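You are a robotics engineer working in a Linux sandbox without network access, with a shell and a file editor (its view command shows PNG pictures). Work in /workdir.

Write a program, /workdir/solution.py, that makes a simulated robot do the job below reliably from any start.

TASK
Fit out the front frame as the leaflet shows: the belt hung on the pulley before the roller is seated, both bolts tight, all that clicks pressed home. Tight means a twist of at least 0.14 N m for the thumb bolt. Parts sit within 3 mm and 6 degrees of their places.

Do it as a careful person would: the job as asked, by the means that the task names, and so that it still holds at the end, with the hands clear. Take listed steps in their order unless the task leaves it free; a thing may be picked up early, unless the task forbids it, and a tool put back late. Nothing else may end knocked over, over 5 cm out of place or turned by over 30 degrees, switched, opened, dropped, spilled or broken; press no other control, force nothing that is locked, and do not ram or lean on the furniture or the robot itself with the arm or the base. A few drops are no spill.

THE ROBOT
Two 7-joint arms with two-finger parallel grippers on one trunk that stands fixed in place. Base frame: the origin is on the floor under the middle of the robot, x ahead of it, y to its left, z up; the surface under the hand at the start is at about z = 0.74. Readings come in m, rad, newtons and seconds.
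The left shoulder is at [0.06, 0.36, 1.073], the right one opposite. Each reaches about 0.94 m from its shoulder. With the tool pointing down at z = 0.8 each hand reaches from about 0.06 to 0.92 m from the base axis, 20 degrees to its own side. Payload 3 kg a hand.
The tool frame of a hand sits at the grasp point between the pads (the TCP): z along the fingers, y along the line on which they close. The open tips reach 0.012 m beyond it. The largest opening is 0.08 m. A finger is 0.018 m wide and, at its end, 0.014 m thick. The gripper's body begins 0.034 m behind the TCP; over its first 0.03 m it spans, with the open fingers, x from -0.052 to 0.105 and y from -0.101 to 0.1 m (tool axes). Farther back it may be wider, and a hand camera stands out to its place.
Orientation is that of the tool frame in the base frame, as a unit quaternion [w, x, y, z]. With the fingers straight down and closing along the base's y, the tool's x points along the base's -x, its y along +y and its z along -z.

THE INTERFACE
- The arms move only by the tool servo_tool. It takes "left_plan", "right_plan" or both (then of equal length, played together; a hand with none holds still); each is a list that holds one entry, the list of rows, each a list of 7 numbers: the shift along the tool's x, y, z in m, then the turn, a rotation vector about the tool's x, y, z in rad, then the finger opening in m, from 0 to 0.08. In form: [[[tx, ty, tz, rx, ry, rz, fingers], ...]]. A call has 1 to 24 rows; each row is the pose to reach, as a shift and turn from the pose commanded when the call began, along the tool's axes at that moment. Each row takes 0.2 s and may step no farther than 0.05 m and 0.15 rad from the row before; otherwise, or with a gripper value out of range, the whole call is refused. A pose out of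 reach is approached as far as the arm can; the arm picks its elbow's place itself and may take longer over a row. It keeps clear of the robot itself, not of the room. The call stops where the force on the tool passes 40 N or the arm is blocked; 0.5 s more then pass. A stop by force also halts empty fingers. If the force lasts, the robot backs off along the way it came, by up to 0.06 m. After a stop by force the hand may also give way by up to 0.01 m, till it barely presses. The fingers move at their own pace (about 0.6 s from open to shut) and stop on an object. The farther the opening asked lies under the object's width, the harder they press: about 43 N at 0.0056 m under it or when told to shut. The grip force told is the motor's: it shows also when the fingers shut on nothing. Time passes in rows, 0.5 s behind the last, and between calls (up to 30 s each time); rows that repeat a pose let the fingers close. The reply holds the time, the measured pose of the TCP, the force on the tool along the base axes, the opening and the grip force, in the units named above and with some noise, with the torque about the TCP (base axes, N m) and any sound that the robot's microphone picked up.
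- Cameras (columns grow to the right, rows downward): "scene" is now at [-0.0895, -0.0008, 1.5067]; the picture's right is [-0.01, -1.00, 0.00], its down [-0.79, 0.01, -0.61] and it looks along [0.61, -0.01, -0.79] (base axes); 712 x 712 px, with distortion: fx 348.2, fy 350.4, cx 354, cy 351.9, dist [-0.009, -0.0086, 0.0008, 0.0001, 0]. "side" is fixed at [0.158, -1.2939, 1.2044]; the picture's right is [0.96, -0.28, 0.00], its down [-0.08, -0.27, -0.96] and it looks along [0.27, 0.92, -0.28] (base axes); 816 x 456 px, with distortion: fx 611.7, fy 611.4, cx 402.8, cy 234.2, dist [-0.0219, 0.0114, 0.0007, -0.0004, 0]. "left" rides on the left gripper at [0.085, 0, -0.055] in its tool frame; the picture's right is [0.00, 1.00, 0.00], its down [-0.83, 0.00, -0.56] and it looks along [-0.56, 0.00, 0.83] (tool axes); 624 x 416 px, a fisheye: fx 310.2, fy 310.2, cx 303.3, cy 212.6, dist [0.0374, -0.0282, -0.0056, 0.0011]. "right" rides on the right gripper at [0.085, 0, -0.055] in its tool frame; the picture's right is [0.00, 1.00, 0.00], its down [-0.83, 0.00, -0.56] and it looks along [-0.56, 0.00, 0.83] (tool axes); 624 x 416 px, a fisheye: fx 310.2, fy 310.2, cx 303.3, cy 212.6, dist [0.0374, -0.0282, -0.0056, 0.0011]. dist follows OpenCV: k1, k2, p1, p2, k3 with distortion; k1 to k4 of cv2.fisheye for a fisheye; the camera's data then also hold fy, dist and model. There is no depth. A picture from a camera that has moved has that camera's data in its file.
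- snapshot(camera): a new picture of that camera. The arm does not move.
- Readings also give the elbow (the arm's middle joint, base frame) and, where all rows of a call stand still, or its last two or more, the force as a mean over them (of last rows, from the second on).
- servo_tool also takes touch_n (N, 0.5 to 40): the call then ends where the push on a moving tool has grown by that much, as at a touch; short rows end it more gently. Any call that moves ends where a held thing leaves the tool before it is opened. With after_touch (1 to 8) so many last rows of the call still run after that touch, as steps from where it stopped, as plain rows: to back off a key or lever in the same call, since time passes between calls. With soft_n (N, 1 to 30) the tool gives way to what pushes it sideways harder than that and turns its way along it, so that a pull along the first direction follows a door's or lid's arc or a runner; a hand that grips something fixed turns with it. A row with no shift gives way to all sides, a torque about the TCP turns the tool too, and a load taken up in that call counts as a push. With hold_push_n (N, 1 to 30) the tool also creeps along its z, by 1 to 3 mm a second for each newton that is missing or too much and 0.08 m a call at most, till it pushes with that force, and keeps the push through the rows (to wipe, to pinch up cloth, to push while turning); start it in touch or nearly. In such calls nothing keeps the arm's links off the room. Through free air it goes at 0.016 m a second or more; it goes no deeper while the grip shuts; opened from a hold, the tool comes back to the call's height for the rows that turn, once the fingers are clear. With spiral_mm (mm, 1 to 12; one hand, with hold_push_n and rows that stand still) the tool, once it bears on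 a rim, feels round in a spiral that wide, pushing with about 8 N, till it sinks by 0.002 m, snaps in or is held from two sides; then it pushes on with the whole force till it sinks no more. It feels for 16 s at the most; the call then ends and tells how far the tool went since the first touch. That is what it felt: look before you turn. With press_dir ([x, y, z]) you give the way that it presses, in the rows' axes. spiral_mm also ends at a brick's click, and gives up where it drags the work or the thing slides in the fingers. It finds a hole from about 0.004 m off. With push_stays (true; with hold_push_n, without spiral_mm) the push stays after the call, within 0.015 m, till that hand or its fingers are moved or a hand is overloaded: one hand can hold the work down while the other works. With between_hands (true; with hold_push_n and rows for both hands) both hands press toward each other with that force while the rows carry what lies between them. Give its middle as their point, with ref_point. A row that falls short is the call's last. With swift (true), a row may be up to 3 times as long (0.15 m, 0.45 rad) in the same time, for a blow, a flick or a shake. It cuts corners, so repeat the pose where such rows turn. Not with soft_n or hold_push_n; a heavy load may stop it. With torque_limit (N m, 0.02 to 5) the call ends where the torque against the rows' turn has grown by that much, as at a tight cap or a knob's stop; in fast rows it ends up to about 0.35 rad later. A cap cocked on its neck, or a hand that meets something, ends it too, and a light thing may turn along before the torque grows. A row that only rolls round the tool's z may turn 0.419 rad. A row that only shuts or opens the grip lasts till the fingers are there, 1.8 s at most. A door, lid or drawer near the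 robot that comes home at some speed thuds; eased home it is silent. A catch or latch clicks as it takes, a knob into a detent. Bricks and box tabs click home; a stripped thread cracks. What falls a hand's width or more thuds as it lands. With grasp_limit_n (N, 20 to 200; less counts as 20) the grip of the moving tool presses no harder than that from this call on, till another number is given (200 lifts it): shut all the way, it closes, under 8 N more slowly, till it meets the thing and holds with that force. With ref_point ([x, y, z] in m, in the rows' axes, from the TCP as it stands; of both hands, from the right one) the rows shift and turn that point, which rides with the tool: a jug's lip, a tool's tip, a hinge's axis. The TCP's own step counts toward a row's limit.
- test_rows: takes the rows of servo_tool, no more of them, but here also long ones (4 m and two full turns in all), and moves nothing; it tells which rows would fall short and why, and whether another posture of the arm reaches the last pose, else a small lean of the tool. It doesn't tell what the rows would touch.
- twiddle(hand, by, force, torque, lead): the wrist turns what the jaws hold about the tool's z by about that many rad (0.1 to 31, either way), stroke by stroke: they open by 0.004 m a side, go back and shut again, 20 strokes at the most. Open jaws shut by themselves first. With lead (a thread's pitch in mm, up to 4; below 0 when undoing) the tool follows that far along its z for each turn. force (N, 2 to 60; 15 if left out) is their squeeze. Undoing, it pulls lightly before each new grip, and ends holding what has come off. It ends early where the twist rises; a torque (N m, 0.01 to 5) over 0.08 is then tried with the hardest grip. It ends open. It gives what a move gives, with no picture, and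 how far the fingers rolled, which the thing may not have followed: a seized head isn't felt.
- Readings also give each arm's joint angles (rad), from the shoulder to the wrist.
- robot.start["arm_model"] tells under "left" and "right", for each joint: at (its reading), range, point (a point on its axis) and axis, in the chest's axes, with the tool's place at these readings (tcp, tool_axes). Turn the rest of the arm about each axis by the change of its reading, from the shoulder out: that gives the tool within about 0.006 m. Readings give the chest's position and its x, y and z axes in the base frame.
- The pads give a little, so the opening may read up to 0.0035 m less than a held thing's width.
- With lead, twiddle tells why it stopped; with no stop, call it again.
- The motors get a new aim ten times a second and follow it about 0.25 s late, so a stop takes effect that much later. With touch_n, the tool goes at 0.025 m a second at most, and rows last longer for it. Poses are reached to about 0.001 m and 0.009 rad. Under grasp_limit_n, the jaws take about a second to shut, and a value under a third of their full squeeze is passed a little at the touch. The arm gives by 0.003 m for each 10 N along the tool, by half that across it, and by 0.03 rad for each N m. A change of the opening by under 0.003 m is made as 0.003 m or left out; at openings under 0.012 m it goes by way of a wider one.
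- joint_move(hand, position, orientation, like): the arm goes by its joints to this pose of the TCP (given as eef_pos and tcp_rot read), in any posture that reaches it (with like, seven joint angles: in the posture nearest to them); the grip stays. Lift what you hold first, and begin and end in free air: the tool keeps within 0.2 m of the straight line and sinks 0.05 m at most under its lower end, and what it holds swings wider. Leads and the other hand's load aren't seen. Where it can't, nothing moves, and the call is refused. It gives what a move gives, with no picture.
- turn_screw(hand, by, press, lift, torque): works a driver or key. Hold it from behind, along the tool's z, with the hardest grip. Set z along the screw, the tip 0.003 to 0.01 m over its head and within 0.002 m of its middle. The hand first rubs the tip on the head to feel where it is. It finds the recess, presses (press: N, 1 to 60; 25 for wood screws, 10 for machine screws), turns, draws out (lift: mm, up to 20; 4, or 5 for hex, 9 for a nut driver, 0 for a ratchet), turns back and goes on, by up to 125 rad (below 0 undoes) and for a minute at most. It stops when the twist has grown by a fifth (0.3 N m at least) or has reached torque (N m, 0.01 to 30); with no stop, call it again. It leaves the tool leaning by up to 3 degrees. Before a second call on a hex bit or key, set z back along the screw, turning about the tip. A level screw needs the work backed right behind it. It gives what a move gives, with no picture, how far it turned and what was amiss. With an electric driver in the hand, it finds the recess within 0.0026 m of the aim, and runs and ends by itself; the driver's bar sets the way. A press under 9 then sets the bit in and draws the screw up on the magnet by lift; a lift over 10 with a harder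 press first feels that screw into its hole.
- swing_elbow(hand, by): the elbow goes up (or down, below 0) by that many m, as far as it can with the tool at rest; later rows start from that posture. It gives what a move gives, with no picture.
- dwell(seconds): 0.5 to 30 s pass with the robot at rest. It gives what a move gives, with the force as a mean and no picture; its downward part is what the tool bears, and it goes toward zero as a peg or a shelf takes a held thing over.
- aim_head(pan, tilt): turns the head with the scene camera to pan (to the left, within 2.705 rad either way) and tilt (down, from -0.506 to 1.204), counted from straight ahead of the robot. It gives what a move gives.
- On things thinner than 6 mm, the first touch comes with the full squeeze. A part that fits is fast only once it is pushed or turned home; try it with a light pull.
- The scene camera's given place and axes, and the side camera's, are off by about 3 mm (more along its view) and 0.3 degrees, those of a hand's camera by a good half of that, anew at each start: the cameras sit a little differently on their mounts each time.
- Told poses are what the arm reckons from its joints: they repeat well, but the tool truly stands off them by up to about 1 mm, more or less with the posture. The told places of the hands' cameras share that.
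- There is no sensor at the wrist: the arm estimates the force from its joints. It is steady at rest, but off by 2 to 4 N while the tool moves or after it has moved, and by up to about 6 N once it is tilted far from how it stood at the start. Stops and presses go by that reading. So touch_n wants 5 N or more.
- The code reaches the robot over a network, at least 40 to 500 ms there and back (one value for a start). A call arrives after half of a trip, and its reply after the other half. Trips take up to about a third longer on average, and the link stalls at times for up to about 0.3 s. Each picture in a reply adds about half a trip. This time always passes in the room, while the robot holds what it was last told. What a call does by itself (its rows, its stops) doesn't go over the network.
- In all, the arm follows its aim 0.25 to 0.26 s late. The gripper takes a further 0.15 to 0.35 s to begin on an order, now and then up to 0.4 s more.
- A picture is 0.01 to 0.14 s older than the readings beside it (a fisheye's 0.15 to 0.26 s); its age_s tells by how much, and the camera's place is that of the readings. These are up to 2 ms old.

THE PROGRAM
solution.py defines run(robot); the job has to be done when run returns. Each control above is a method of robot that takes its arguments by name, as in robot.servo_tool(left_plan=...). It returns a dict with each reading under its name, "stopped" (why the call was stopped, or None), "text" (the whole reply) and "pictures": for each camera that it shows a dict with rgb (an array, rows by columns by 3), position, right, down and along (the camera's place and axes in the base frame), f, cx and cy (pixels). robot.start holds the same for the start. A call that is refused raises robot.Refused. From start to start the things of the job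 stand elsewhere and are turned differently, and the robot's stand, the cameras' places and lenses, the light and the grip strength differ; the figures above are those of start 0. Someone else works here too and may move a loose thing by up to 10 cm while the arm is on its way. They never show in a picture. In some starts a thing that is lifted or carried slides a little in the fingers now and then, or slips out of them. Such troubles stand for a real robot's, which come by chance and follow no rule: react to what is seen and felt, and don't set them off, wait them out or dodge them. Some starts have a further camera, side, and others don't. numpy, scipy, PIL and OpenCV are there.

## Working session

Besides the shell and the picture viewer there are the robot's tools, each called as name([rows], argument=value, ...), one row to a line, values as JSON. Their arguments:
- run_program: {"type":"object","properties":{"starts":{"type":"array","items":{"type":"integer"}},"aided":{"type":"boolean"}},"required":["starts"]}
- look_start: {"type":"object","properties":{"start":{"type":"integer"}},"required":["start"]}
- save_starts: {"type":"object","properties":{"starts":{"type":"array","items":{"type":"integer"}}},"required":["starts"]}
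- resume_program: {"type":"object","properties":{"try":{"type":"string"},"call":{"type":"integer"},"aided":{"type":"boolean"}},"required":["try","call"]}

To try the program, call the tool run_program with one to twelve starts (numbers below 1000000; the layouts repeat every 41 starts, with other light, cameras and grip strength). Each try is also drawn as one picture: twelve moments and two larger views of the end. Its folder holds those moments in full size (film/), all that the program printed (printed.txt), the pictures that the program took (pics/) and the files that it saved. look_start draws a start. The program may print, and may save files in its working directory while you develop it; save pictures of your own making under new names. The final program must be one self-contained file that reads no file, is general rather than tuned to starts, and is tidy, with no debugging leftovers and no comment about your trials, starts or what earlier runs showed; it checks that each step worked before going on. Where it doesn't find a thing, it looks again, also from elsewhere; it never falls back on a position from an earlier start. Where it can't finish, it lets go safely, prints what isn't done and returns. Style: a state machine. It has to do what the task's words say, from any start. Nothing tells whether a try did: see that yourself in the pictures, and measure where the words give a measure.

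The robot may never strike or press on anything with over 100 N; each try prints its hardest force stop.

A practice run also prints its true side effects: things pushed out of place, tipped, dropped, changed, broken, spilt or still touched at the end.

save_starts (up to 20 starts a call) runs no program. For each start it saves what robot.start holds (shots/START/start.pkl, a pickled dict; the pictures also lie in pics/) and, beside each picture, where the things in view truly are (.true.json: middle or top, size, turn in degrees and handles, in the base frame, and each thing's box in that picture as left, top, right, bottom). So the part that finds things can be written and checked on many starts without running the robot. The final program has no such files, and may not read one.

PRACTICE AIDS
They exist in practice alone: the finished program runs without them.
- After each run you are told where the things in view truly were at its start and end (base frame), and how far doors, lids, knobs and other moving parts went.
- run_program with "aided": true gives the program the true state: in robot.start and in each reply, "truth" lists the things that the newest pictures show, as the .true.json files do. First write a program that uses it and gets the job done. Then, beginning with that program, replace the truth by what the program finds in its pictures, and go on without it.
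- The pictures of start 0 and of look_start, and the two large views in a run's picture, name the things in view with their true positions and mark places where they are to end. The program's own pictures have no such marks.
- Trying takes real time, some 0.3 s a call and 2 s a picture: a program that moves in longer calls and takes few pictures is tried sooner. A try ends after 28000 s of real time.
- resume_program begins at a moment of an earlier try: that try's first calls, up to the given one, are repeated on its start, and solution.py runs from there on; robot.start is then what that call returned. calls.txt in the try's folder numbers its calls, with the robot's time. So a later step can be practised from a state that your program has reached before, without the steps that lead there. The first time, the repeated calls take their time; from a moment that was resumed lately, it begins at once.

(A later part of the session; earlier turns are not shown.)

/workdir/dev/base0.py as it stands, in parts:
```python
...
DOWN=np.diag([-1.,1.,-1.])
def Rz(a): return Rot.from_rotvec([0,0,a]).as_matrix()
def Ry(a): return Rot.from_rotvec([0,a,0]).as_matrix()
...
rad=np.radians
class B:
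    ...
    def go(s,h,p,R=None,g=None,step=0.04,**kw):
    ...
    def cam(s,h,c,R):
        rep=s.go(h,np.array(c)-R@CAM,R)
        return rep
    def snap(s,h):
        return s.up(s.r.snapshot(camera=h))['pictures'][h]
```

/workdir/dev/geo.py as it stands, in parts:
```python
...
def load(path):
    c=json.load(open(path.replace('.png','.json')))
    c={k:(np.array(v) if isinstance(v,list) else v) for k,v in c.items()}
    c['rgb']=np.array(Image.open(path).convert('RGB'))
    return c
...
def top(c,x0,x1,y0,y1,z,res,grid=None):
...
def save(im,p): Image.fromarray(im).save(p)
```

View /tmp/l0.png

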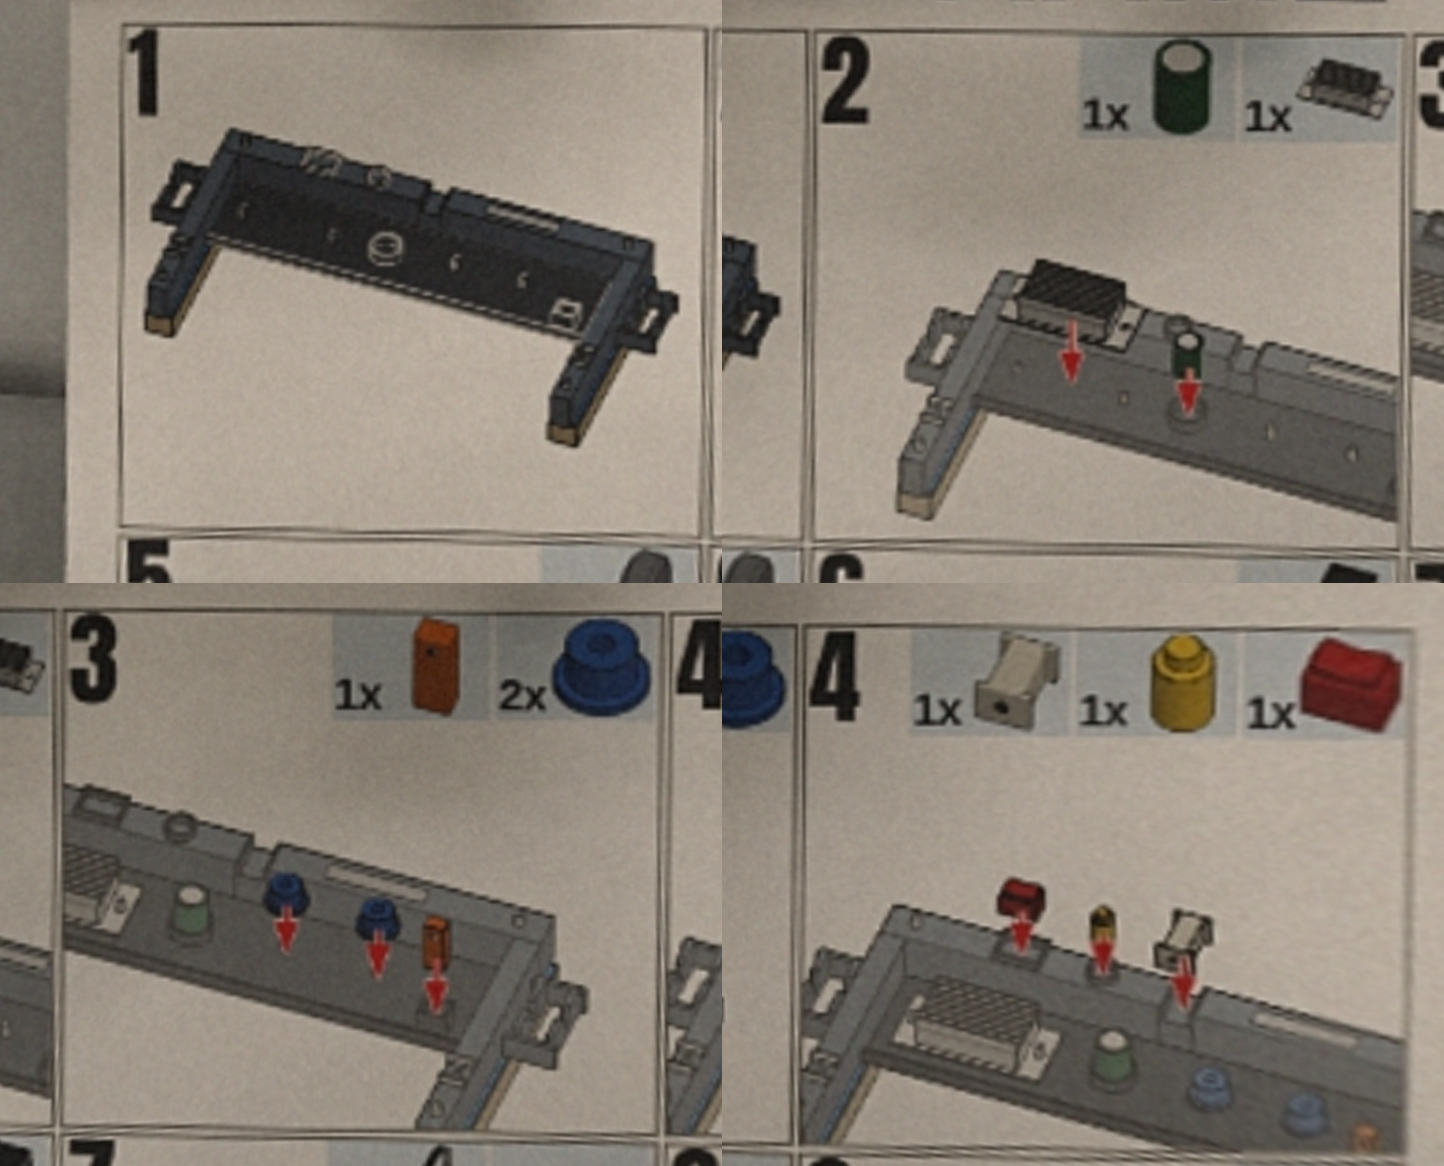

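View /tmp/l1.png

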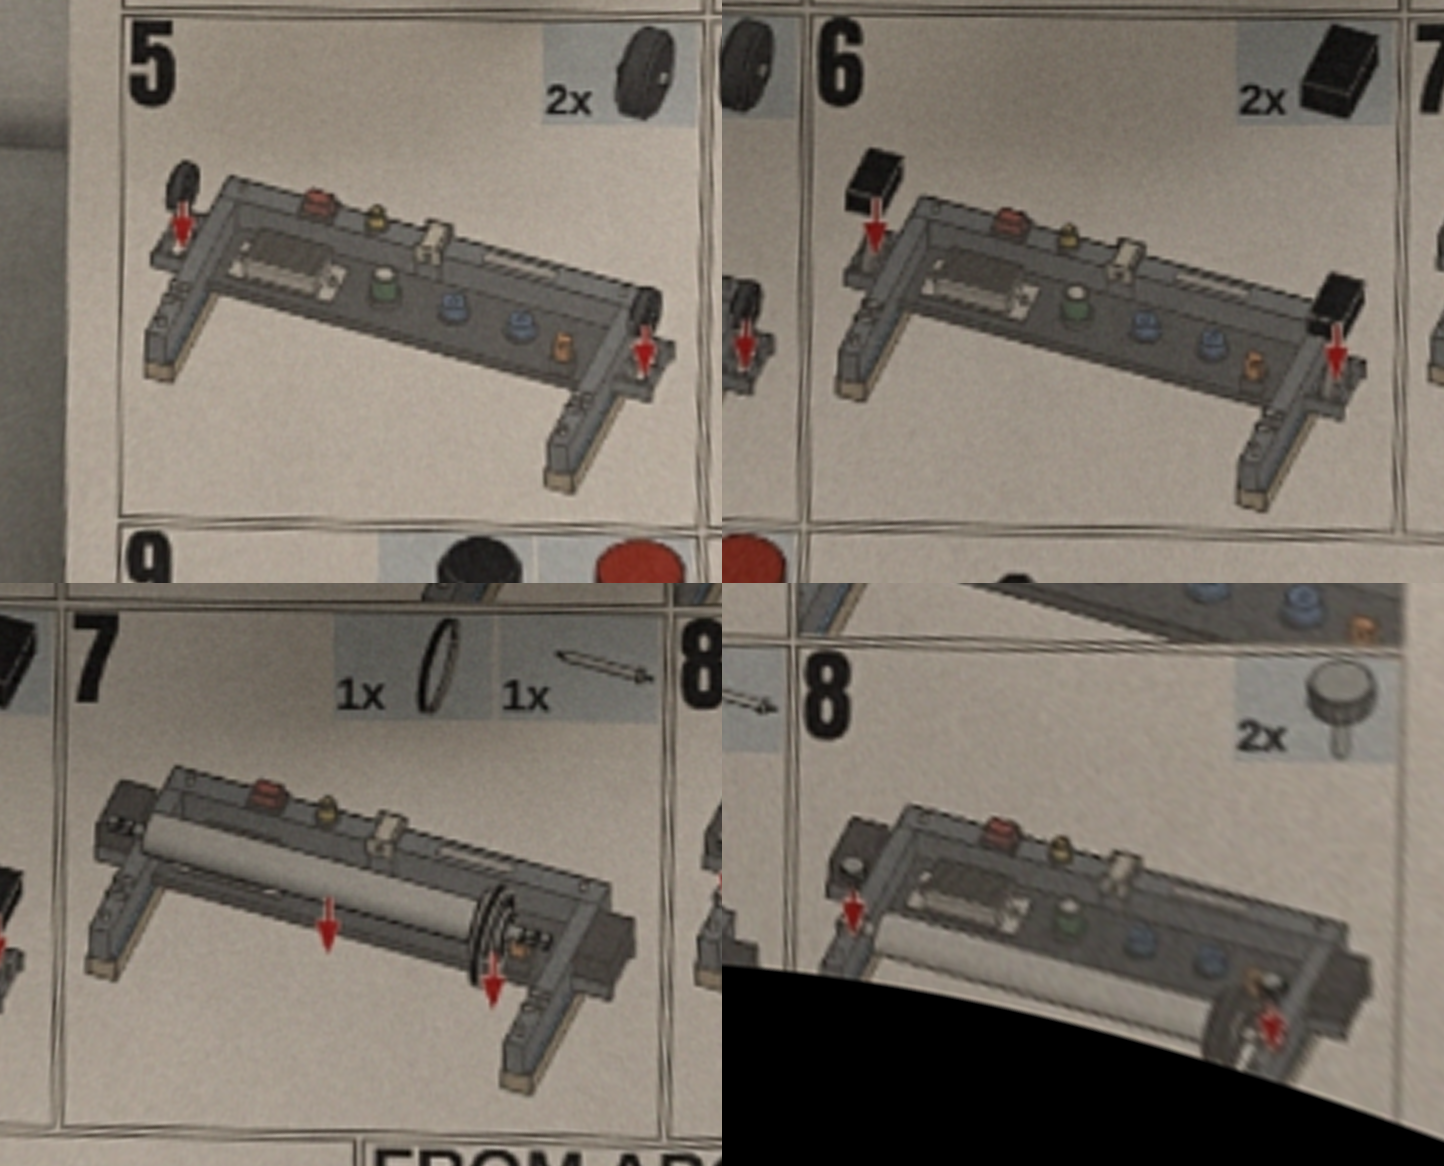

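View /tmp/l2.png

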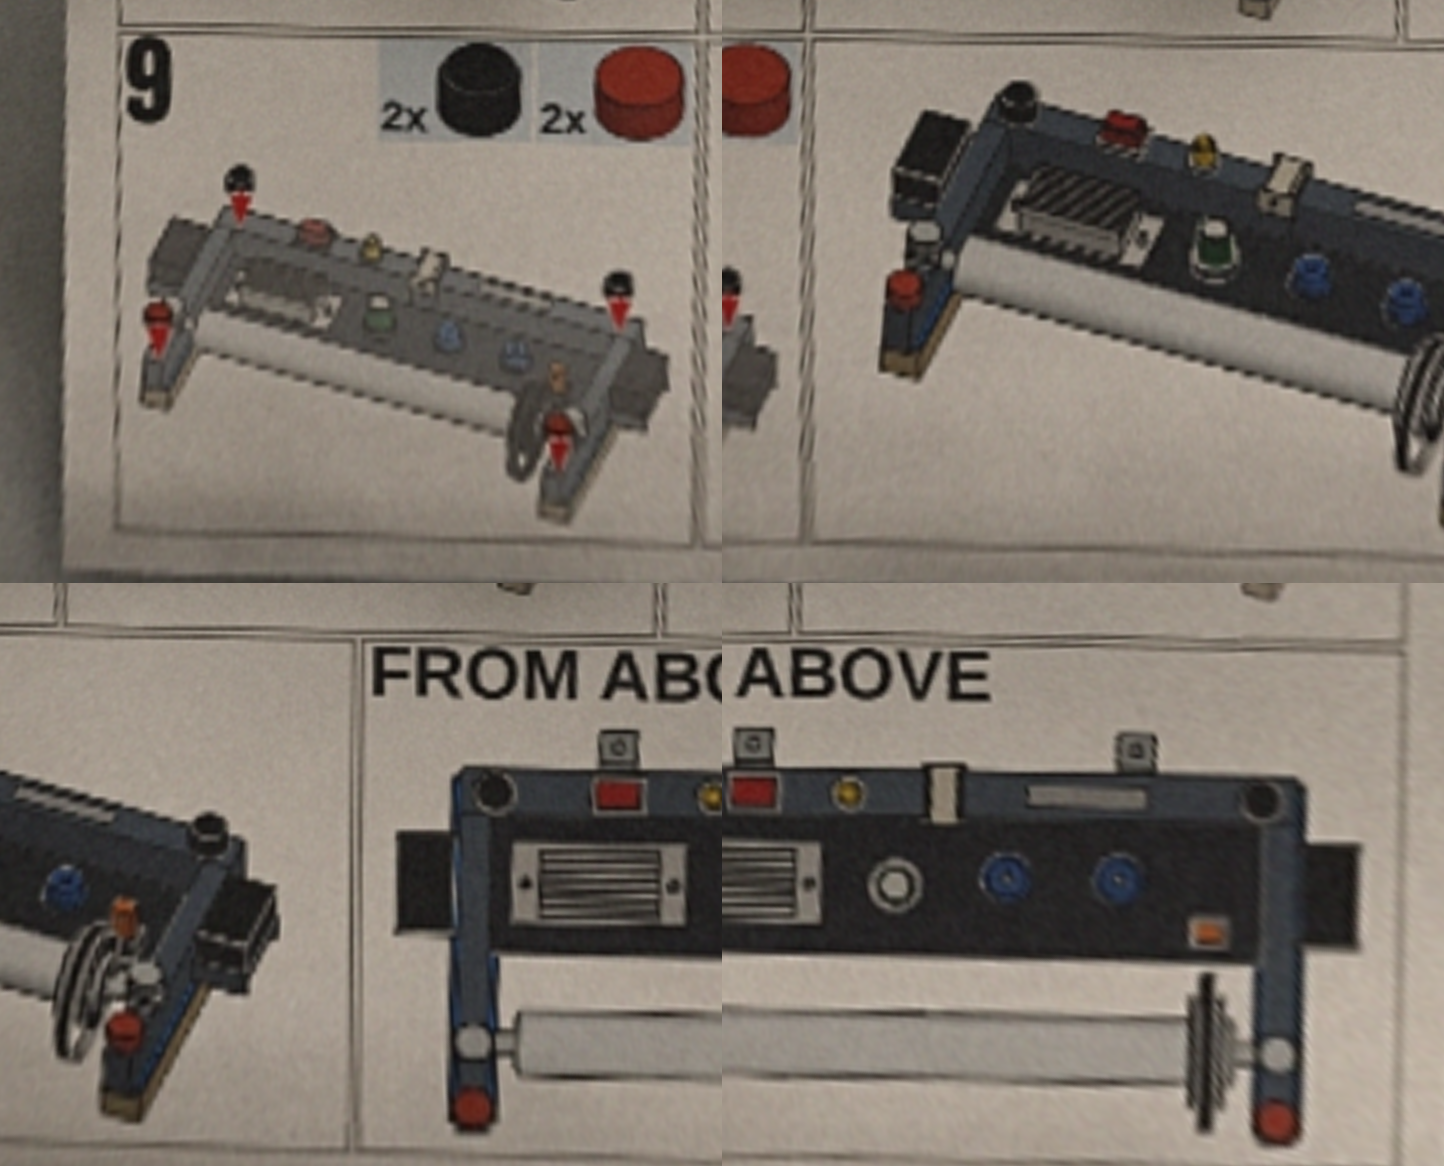

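```bash
cd /workdir/dev; python3 - <<'E'
from geo import *
from collections import defaultdict
D=defaultdict(list)
ims=[]
for s in range(40):
    names={}
    for c in ['scene','left','right','side']:
        d=json.load(open(f'../shots/{s}/pics/000_{c}.true.json'))
        for t in d['things']: names[(t['name'],tuple(t['centre']))]=t
    for t in names.values(): D[t['name'],t['centre'][1]>0.0].append(t['centre']+[t['yaw'],t['tilt']]+t['size'])
    c=load(f'../shots/{s}/pics/000_scene.png')
    im=top(c,0.2,0.85,-0.6,0.55,0.75,0.0022); cv2.putText(im,str(s),(5,20),0,0.7,(255,255,0),2); ims.append(im)
np.set_printoptions(precision=3,suppress=True,linewidth=200)
for k,v in D.items():
    v=np.array(v); print(k,len(v),v.min(0),v.max(0))
for j in range(2):
    save(np.vstack([np.hstack(ims[j*12+i*3:j*12+i*3+3]) for i in range(4)]),f'/tmp/m{j}.png')
E
```

```text
('drive roller', False) 39 [  0.313  -0.015   0.813 -90.      0.      0.446   0.072   0.072] [  0.513  -0.015   0.813 -90.      0.      0.446   0.072   0.072]
('ribbed belt', False) 40 [   0.305   -0.428    0.744 -106.       0.       0.1      0.1      0.009] [  0.541  -0.342   0.744 -67.      0.      0.1     0.1     0.009]
('frame wheel', True) 40 [  0.44    0.39    0.769 -90.      0.      0.029   0.05    0.05 ] [  0.64    0.44    0.769 -90.      0.      0.029   0.05    0.05 ]
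('motor pad', True) 40 [   0.574    0.257    0.749 -126.       0.       0.032    0.032    0.018] [  0.917   0.408   0.749 -56.      0.      0.032   0.032   0.018]
('frame wheel', False) 40 [  0.44   -0.42    0.769 -90.      0.      0.029   0.05    0.05 ] [  0.64   -0.37    0.769 -90.      0.      0.029   0.05    0.05 ]
('motor pad', False) 40 [   0.573   -0.469    0.749 -129.       0.       0.032    0.032    0.018] [  0.856  -0.296   0.749 -52.      0.      0.032   0.032   0.018]
('finned power module', True) 40 [   0.281    0.343    0.755 -109.       0.       0.11     0.052    0.03 ] [  0.506   0.409   0.755 -76.      0.      0.11    0.052   0.03 ]
('capacitor', True) 40 [   0.349    0.335    0.758 -113.       0.       0.025    0.025    0.036] [  0.578   0.458   0.758 -59.      0.      0.025   0.025   0.036]
('cord grommet', True) 40 [  0.315   0.174   0.751 -35.      0.      0.028   0.037   0.022] [ 0.552  0.338  0.751 34.     0.     0.028  0.037  0.022]
('wheel hood', True) 40 [   0.441    0.256    0.754 -134.       0.       0.036    0.063    0.028] [  0.663   0.359   0.754 -69.      0.      0.036   0.063   0.028]
('deck cushion', True) 40 [   0.432    0.204    0.747 -126.       0.       0.026    0.026    0.014] [  0.782   0.341   0.747 -54.      0.      0.026   0.026   0.014]
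('corner bumper', True) 40 [   0.537    0.171    0.75  -127.       0.       0.028    0.028    0.02 ] [  0.914   0.362   0.75  -55.      0.      0.028   0.028   0.02 ]
('thumb bolt', True) 40 [  0.525   0.39    0.763 -90.      0.      0.025   0.025   0.04 ] [  0.725   0.44    0.763 -90.      0.      0.025   0.025   0.04 ]
('wheel hood', False) 40 [   0.416   -0.361    0.754 -115.       0.       0.036    0.063    0.028] [  0.66   -0.284   0.754 -49.      0.      0.036   0.063   0.028]
('deck cushion', False) 40 [   0.433   -0.368    0.747 -119.       0.       0.026    0.026    0.014] [  0.794  -0.216   0.747 -53.      0.      0.026   0.026   0.014]
('corner bumper', False) 40 [   0.467   -0.369    0.75  -128.       0.       0.028    0.028    0.02 ] [  0.904  -0.207   0.75  -52.      0.      0.028   0.028   0.02 ]
('drive roller', True) 1 [  0.463   0.035   0.813 -90.      0.      0.446   0.072   0.072] [  0.463   0.035   0.813 -90.      0.      0.446   0.072   0.072]
```

View /tmp/m0.png

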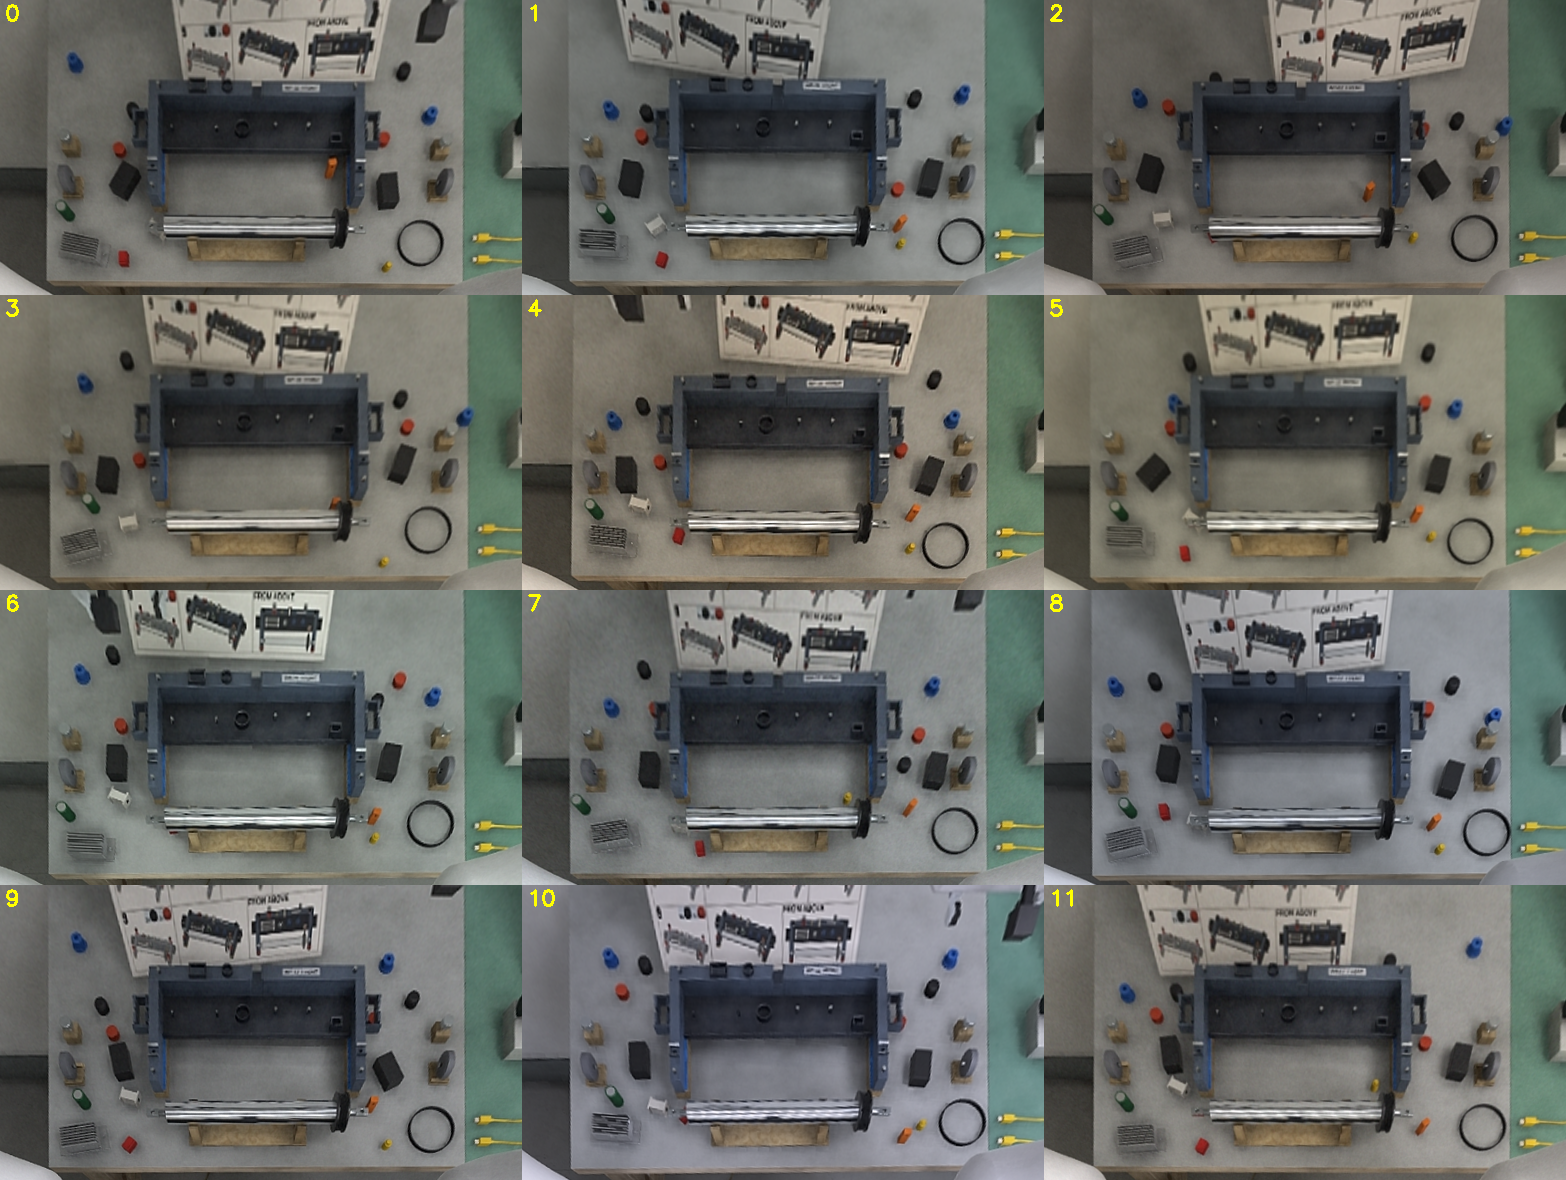

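View /tmp/m1.png

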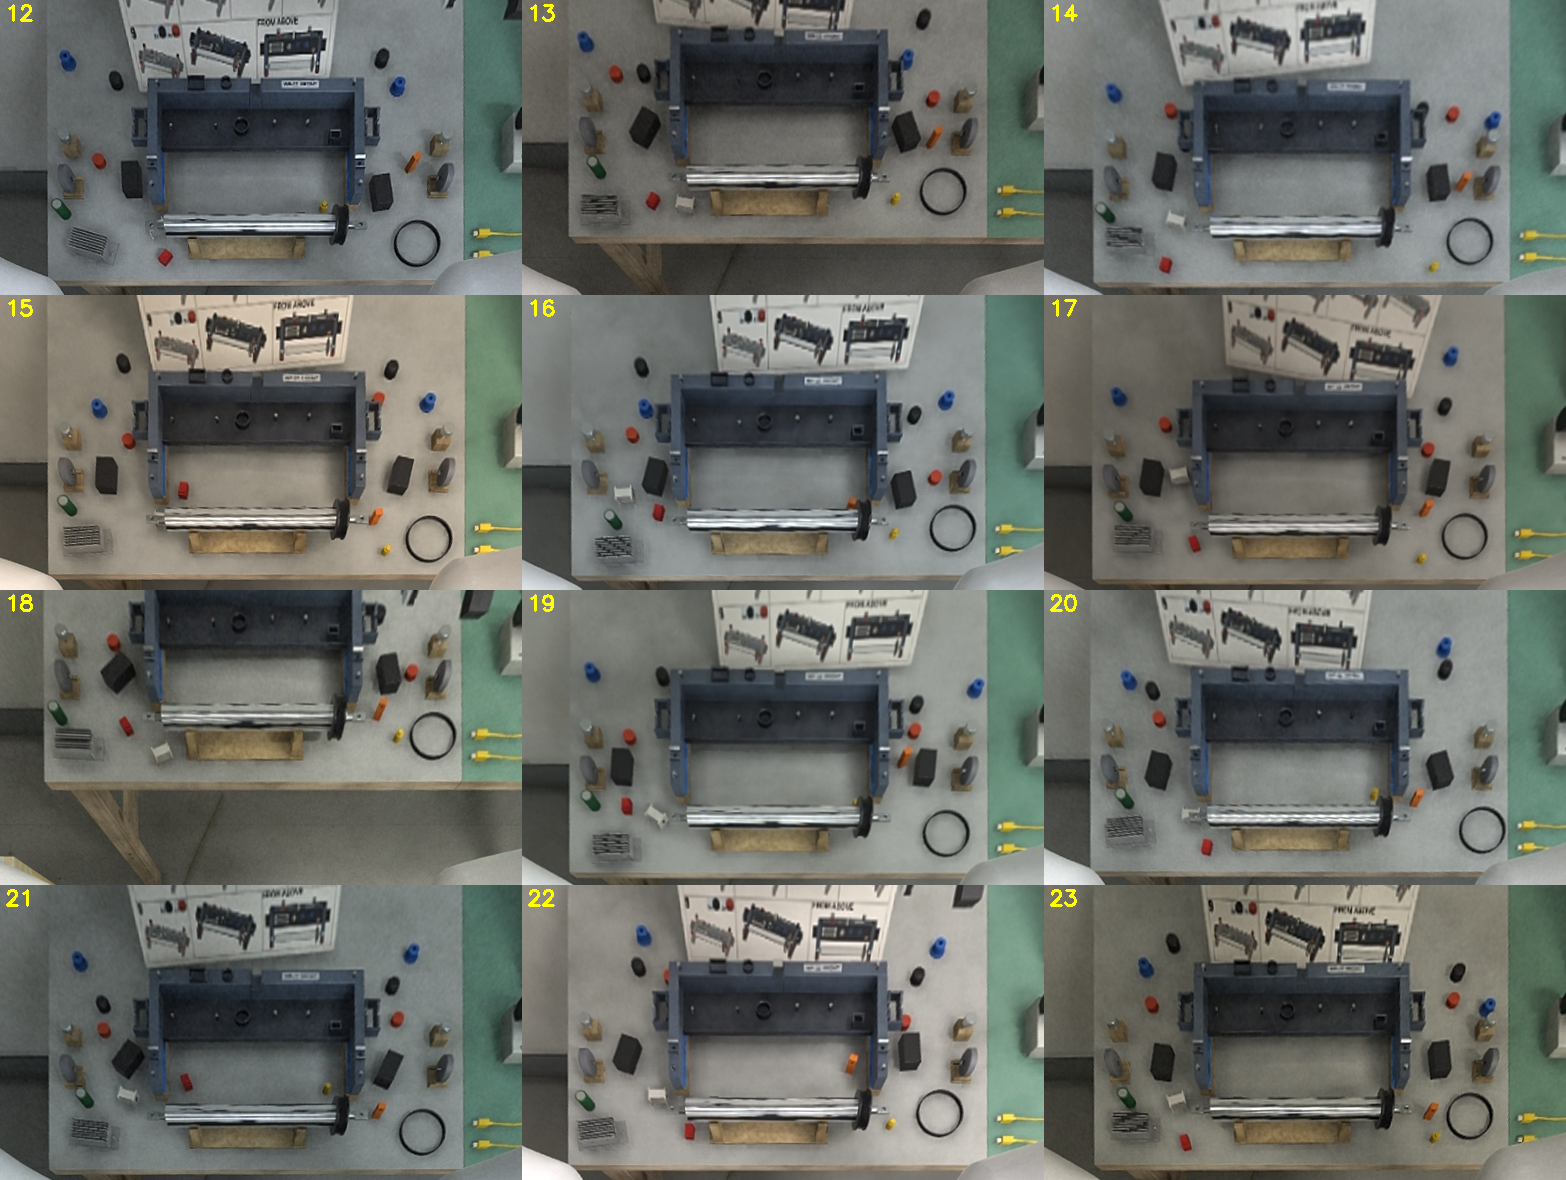

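```bash
cd /workdir/dev; python3 - <<'E'
from geo import *
ims=[]
for s in range(40):
    names={}
    for c in ['scene','left','right','side']:
        d=json.load(open(f'../shots/{s}/pics/000_{c}.true.json'))
        for t in d['things']: names[(t['name'],tuple(t['centre']))]=t
    r=[t for t in names.values() if t['name']=='drive roller'][0]
    dx,dy=r['centre'][0]-0.313,r['centre'][1]+0.015
    print(s,'shift %.2f %.2f'%(dx,dy),' '.join('%s(%d,%d)'%(t['name'].split()[-1][:4],round(1000*(t['centre'][0]-dx)),round(1000*(t['centre'][1]-dy+0.015))) for t in names.values() if t['name'].split()[-1] in('pad','grommet','cushion','bumper','hood')))
    c=load(f'../shots/{s}/pics/000_scene.png')
    im=top(c,0.2+dx,0.85+dx,-0.52+dy,0.5+dy,0.75,0.0025); cv2.putText(im,str(s),(5,20),0,0.7,(255,255,0),2); ims.append(im[:259,:407])
save(np.vstack([np.hstack(ims[24+i*4:24+i*4+4]) for i in range(4)]),f'/tmp/m0.png')
E
```

```text
0 shift 0.00 0.00 pad(712,401) pad(604,-385) grom(344,215) hood(448,286) cush(521,301) bump(605,270) hood(431,-289) cush(550,-281) bump(699,-325)
1 shift 0.00 0.00 pad(608,368) pad(642,-410) grom(350,266) hood(452,320) cush(549,299) bump(599,287) hood(452,-334) cush(433,-266) bump(630,-303)
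2 shift 0.00 0.00 pad(641,357) pad(577,-450) grom(370,302) hood(469,330) cush(620,291) bump(676,186) hood(454,-291) cush(569,-269) bump(587,-344)
3 shift 0.00 0.00 pad(657,382) pad(579,-454) grom(347,283) hood(450,329) cush(488,262) bump(704,288) hood(471,-312) cush(557,-326) bump(617,-311)
4 shift 0.00 0.00 pad(576,369) pad(584,-383) grom(386,307) hood(450,337) cush(484,265) bump(607,304) hood(453,-329) cush(515,-269) bump(671,-341)
5 shift 0.00 0.00 pad(615,272) pad(604,-348) grom(355,230) hood(457,318) cush(560,281) bump(704,239) hood(454,-305) cush(616,-280) bump(727,-288)
6 shift 0.00 0.00 pad(673,385) pad(618,-391) grom(396,301) hood(471,306) cush(558,298) bump(713,316) hood(469,-290) cush(655,-316) bump(606,-266)
7 shift 0.00 0.00 pad(598,368) pad(640,-341) grom(334,213) hood(455,281) cush(593,270) bump(679,294) hood(449,-344) cush(533,-310) bump(467,-278)
8 shift 0.00 0.00 pad(647,408) pad(573,-423) grom(345,226) hood(471,289) cush(550,293) bump(656,320) hood(433,-325) cush(592,-278) bump(643,-333)
9 shift 0.00 0.00 pad(728,393) pad(680,-289) grom(383,278) hood(459,296) cush(527,317) bump(586,341) hood(436,-287) cush(555,-258) bump(597,-343)
10 shift 0.00 0.00 pad(694,369) pad(686,-380) grom(364,264) hood(464,303) cush(620,343) bump(676,292) hood(441,-309) cush(545,-266) bump(619,-338)
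11 shift 0.00 0.00 pad(614,387) pad(717,-380) grom(403,270) hood(473,285) cush(565,321) bump(614,276) hood(459,-343) cush(505,-271) bump(680,-192)
12 shift 0.00 0.00 pad(716,415) pad(658,-315) grom(345,217) hood(449,271) cush(495,346) bump(670,307) hood(419,-274) cush(646,-201) bump(718,-279)
13 shift 0.10 0.00 pad(655,423) pad(620,-281) grom(297,202) hood(462,290) cush(586,356) bump(586,295) hood(455,-278) cush(534,-339) bump(707,-318)
14 shift 0.00 0.00 pad(649,414) pad(586,-423) grom(363,273) hood(470,300) cush(609,288) bump(537,258) hood(445,-299) cush(600,-333) bump(606,-265)
15 shift 0.00 0.00 pad(595,347) pad(609,-378) grom(349,204) hood(443,328) cush(524,282) bump(692,293) hood(444,-314) cush(614,-267) bump(680,-296)
16 shift 0.00 0.00 pad(601,294) pad(619,-374) grom(407,339) hood(445,271) cush(543,324) bump(691,303) hood(416,-275) cush(447,-347) bump(585,-301)
17 shift 0.00 0.00 pad(637,402) pad(729,-340) grom(458,264) hood(452,325) cush(575,298) bump(651,219) hood(453,-306) cush(520,-287) bump(616,-324)
18 shift 0.20 0.00 pad(701,409) pad(656,-345) grom(288,200) hood(462,294) cush(534,307) bump(714,242) hood(460,-295) cush(470,-348) bump(595,-277)
19 shift 0.00 0.00 pad(671,411) pad(639,-434) grom(352,268) hood(458,342) cush(529,328) bump(661,256) hood(458,-318) cush(544,-298) bump(601,-302)
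20 shift 0.00 0.00 pad(651,376) pad(726,-319) grom(350,235) hood(448,308) cush(565,309) bump(626,323) hood(450,-306) cush(642,-213) bump(675,-321)
21 shift 0.00 0.00 pad(694,392) pad(711,-347) grom(390,283) hood(471,282) cush(541,338) bump(597,339) hood(448,-290) cush(564,-314) bump(638,-303)
22 shift 0.00 0.00 pad(734,295) pad(707,-352) grom(379,260) hood(469,327) cush(642,236) bump(663,305) hood(475,-287) cush(543,-278) bump(643,-306)
23 shift 0.00 0.00 pad(668,345) pad(578,-414) grom(368,273) hood(453,305) cush(586,331) bump(720,283) hood(457,-304) cush(594,-337) bump(654,-347)
24 shift 0.00 0.00 pad(574,372) pad(595,-430) grom(358,278) hood(453,307) cush(597,272) bump(716,306) hood(435,-305) cush(653,-209) bump(657,-303)
25 shift 0.00 0.00 pad(585,389) pad(707,-386) grom(369,333) hood(452,311) cush(665,219) bump(720,195) hood(442,-321) cush(541,-314) bump(627,-329)
26 shift 0.00 0.00 pad(590,341) pad(687,-398) grom(335,189) hood(443,329) cush(520,287) bump(612,260) hood(461,-321) cush(529,-333) bump(625,-354)
27 shift 0.15 0.05 pad(670,345) pad(619,-395) grom(295,224) hood(443,324) cush(508,272) bump(584,327) hood(444,-339) cush(457,-282) bump(640,-325)
28 shift 0.00 0.00 pad(606,420) pad(644,-420) grom(370,305) hood(452,325) cush(432,271) bump(578,317) hood(444,-346) cush(615,-302) bump(658,-245)
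29 shift 0.00 0.00 pad(609,372) pad(596,-306) grom(315,195) hood(447,283) cush(660,281) bump(603,281) hood(434,-299) cush(514,-332) bump(698,-265)
30 shift 0.00 0.00 pad(623,407) pad(712,-367) grom(378,297) hood(465,290) cush(571,349) bump(607,302) hood(437,-296) cush(534,-327) bump(587,-350)
31 shift 0.00 0.00 pad(728,396) pad(630,-411) grom(348,251) hood(445,307) cush(526,350) bump(671,310) hood(460,-290) cush(584,-337) bump(678,-285)
32 shift 0.20 0.00 pad(614,400) pad(613,-395) grom(352,243) hood(463,283) cush(530,330) bump(622,282) hood(451,-290) cush(549,-353) bump(620,-295)
33 shift 0.20 0.00 pad(717,350) pad(626,-422) grom(337,201) hood(451,303) cush(582,269) bump(708,281) hood(444,-290) cush(594,-313) bump(704,-318)
34 shift 0.10 0.00 pad(697,346) pad(644,-440) grom(389,353) hood(457,284) cush(610,351) bump(665,232) hood(450,-277) cush(630,-275) bump(587,-346)
35 shift 0.00 0.00 pad(697,405) pad(621,-326) grom(347,242) hood(441,318) cush(535,347) bump(598,277) hood(453,-281) cush(449,-349) bump(683,-225)
36 shift 0.00 0.00 pad(642,363) pad(659,-303) grom(464,275) hood(467,342) cush(535,265) bump(675,291) hood(470,-312) cush(595,-334) bump(603,-263)
37 shift 0.00 0.00 pad(703,328) pad(676,-338) grom(329,193) hood(473,295) cush(608,291) bump(632,349) hood(430,-322) cush(545,-339) bump(612,-302)
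38 shift 0.00 0.00 pad(658,374) pad(643,-376) grom(371,314) hood(470,310) cush(550,274) bump(620,269) hood(454,-286) cush(574,-284) bump(644,-279)
39 shift 0.00 0.00 pad(722,384) pad(602,-438) grom(354,246) hood(457,305) cush(573,297) bump(643,300) hood(452,-269) cush(529,-300) bump(598,-270)
```

View /tmp/m0.png

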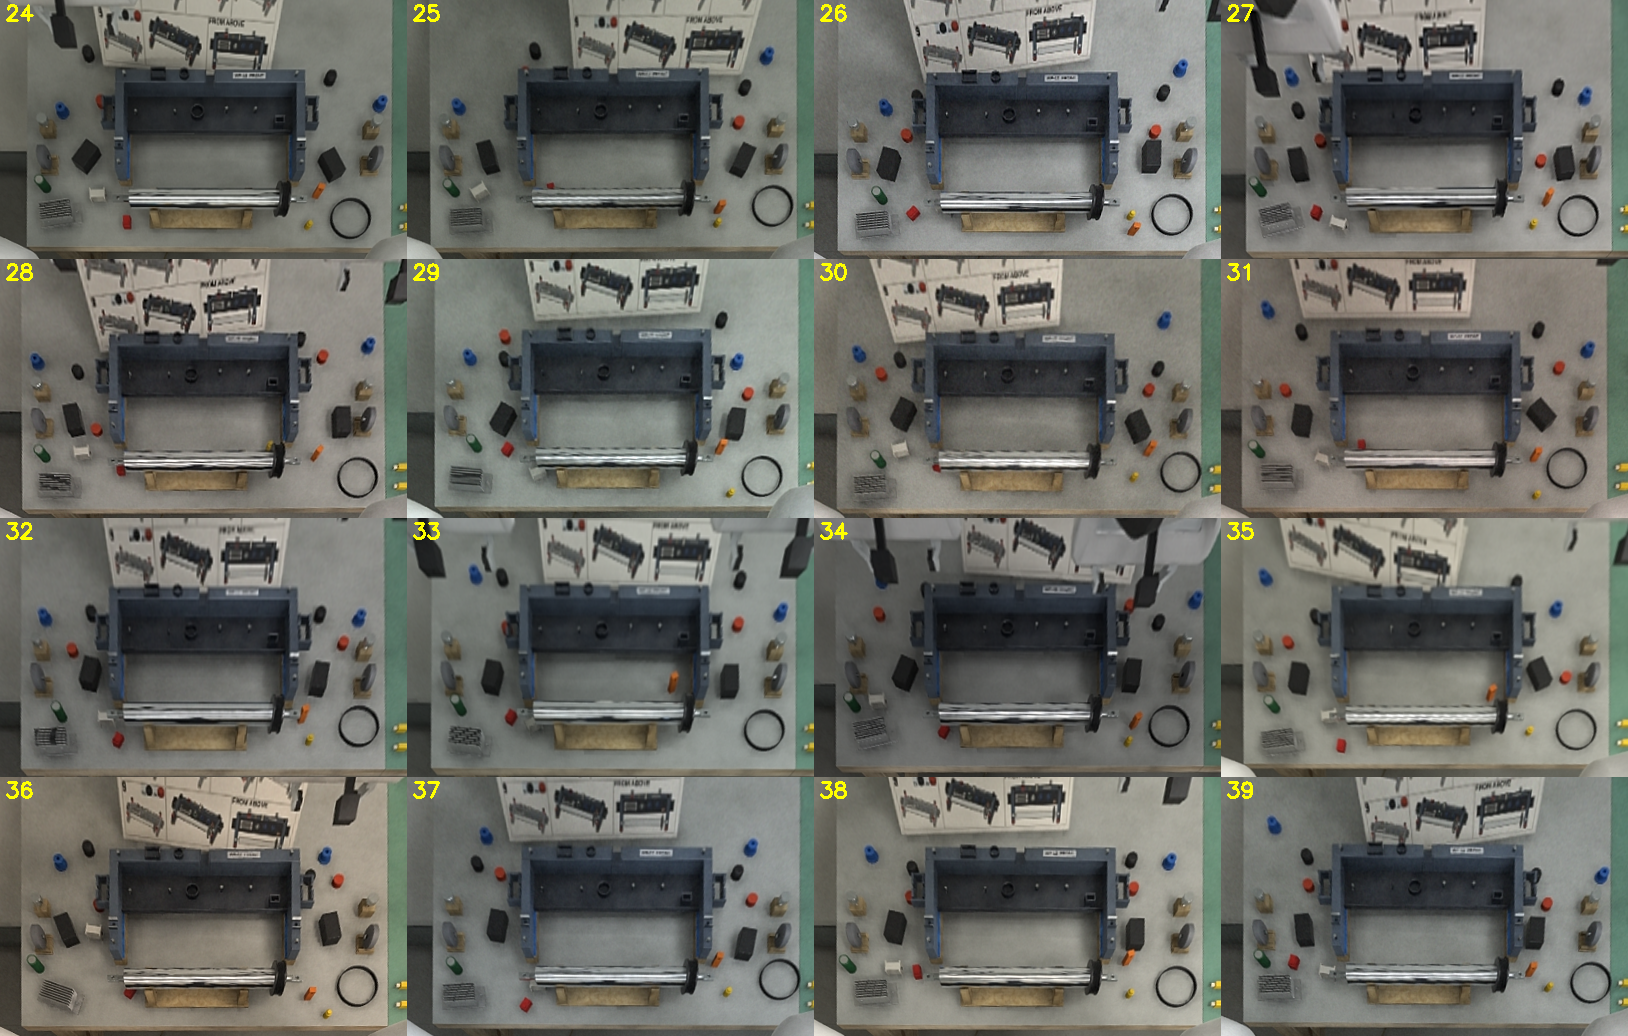

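```bash
cd /workdir/dev
cat base0.py > ../solution.py; cat >> ../solution.py <<'E'
def run(robot):
    b=B(robot)
    def look(h,T,yaw,el,d):
        R=Rz(rad(yaw))@Ry(rad(el-56-6))@DOWN
        v=Rz(rad(yaw))@np.array([np.cos(rad(el)),0,-np.sin(rad(el))])
        c=np.array(T)-v*d
        b.cam(h,c,R); pic=b.snap(h)
        print(h,T,yaw,el,d,np.round(np.linalg.norm(pic['position']-c),4),b.last[h+'_eef_pos'],len(b.last['truth']) if 'truth' in b.last else '')
    b.go('left',[0.45,0.45,1.05],DOWN)
    for h,s in (('right',-1),('left',1)):
        Y=lambda y: -0.015+s*y
        look(h,[0.5,Y(0.1),0.78],0,85,0.33)
        look(h,[0.55,Y(0.0),0.78],0,90,0.19)
        look(h,[0.61,Y(0.06),0.8],0,90,0.14)
        look(h,[0.56,Y(0.1),0.77],0,62,0.15)
        look(h,[0.55,Y(0.17),0.78],0,90,0.16)
        look(h,[0.56,Y(0.24),0.8],0,90,0.14)
        look(h,[0.44,Y(0.21),0.8],0,90,0.14)
        look(h,[0.44,Y(0.21),0.8],0,55,0.15)
        look(h,[0.44,Y(0.21),0.8],-s*80,45,0.14)
        look(h,[0.56,Y(0.24),0.79],-s*80,45,0.15)
        look(h,[0.5,Y(0.2),0.79],-s*80,65,0.3)
        look(h,[0.5,Y(0.2),0.79],s*80,65,0.3)
        look(h,[0.53,Y(0.17),0.78],s*80,62,0.17)
        look(h,[0.45,Y(0.3),0.75],0,80,0.33)
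        look(h,[0.313,Y(0.2),0.81],0,90,0.16)
        look(h,[0.313,Y(0.2),0.81],-s*80,35,0.16)
        look(h,[0.32,Y(0.33),0.75],-s*40,80,0.22)
        look(h,[0.32,Y(0.37),0.75],0,90,0.16)
        look(h,[0.48,Y(0.405),0.77],0,90,0.16)
        look(h,[0.48,Y(0.405),0.77],s*70,55,0.17)
        look(h,[0.6,Y(0.35),0.75],0,62,0.17)
        b.go(h,[0.45,s*0.45,1.05],DOWN)
    b.go('right',[0.5,-0.12,1.05],DOWN)
    for yaw in (0,90,-90):
        b.go('right',[0.5,-0.12,1.05],Rz(rad(yaw))@DOWN)
        look('left',[0.5,-0.12,1.09],-90,10,0.27)
        print(b.last['right_eef_pos'],b.last['right_tcp_rot'])
        b.snap('side')
E
```

```text
(no output)
```

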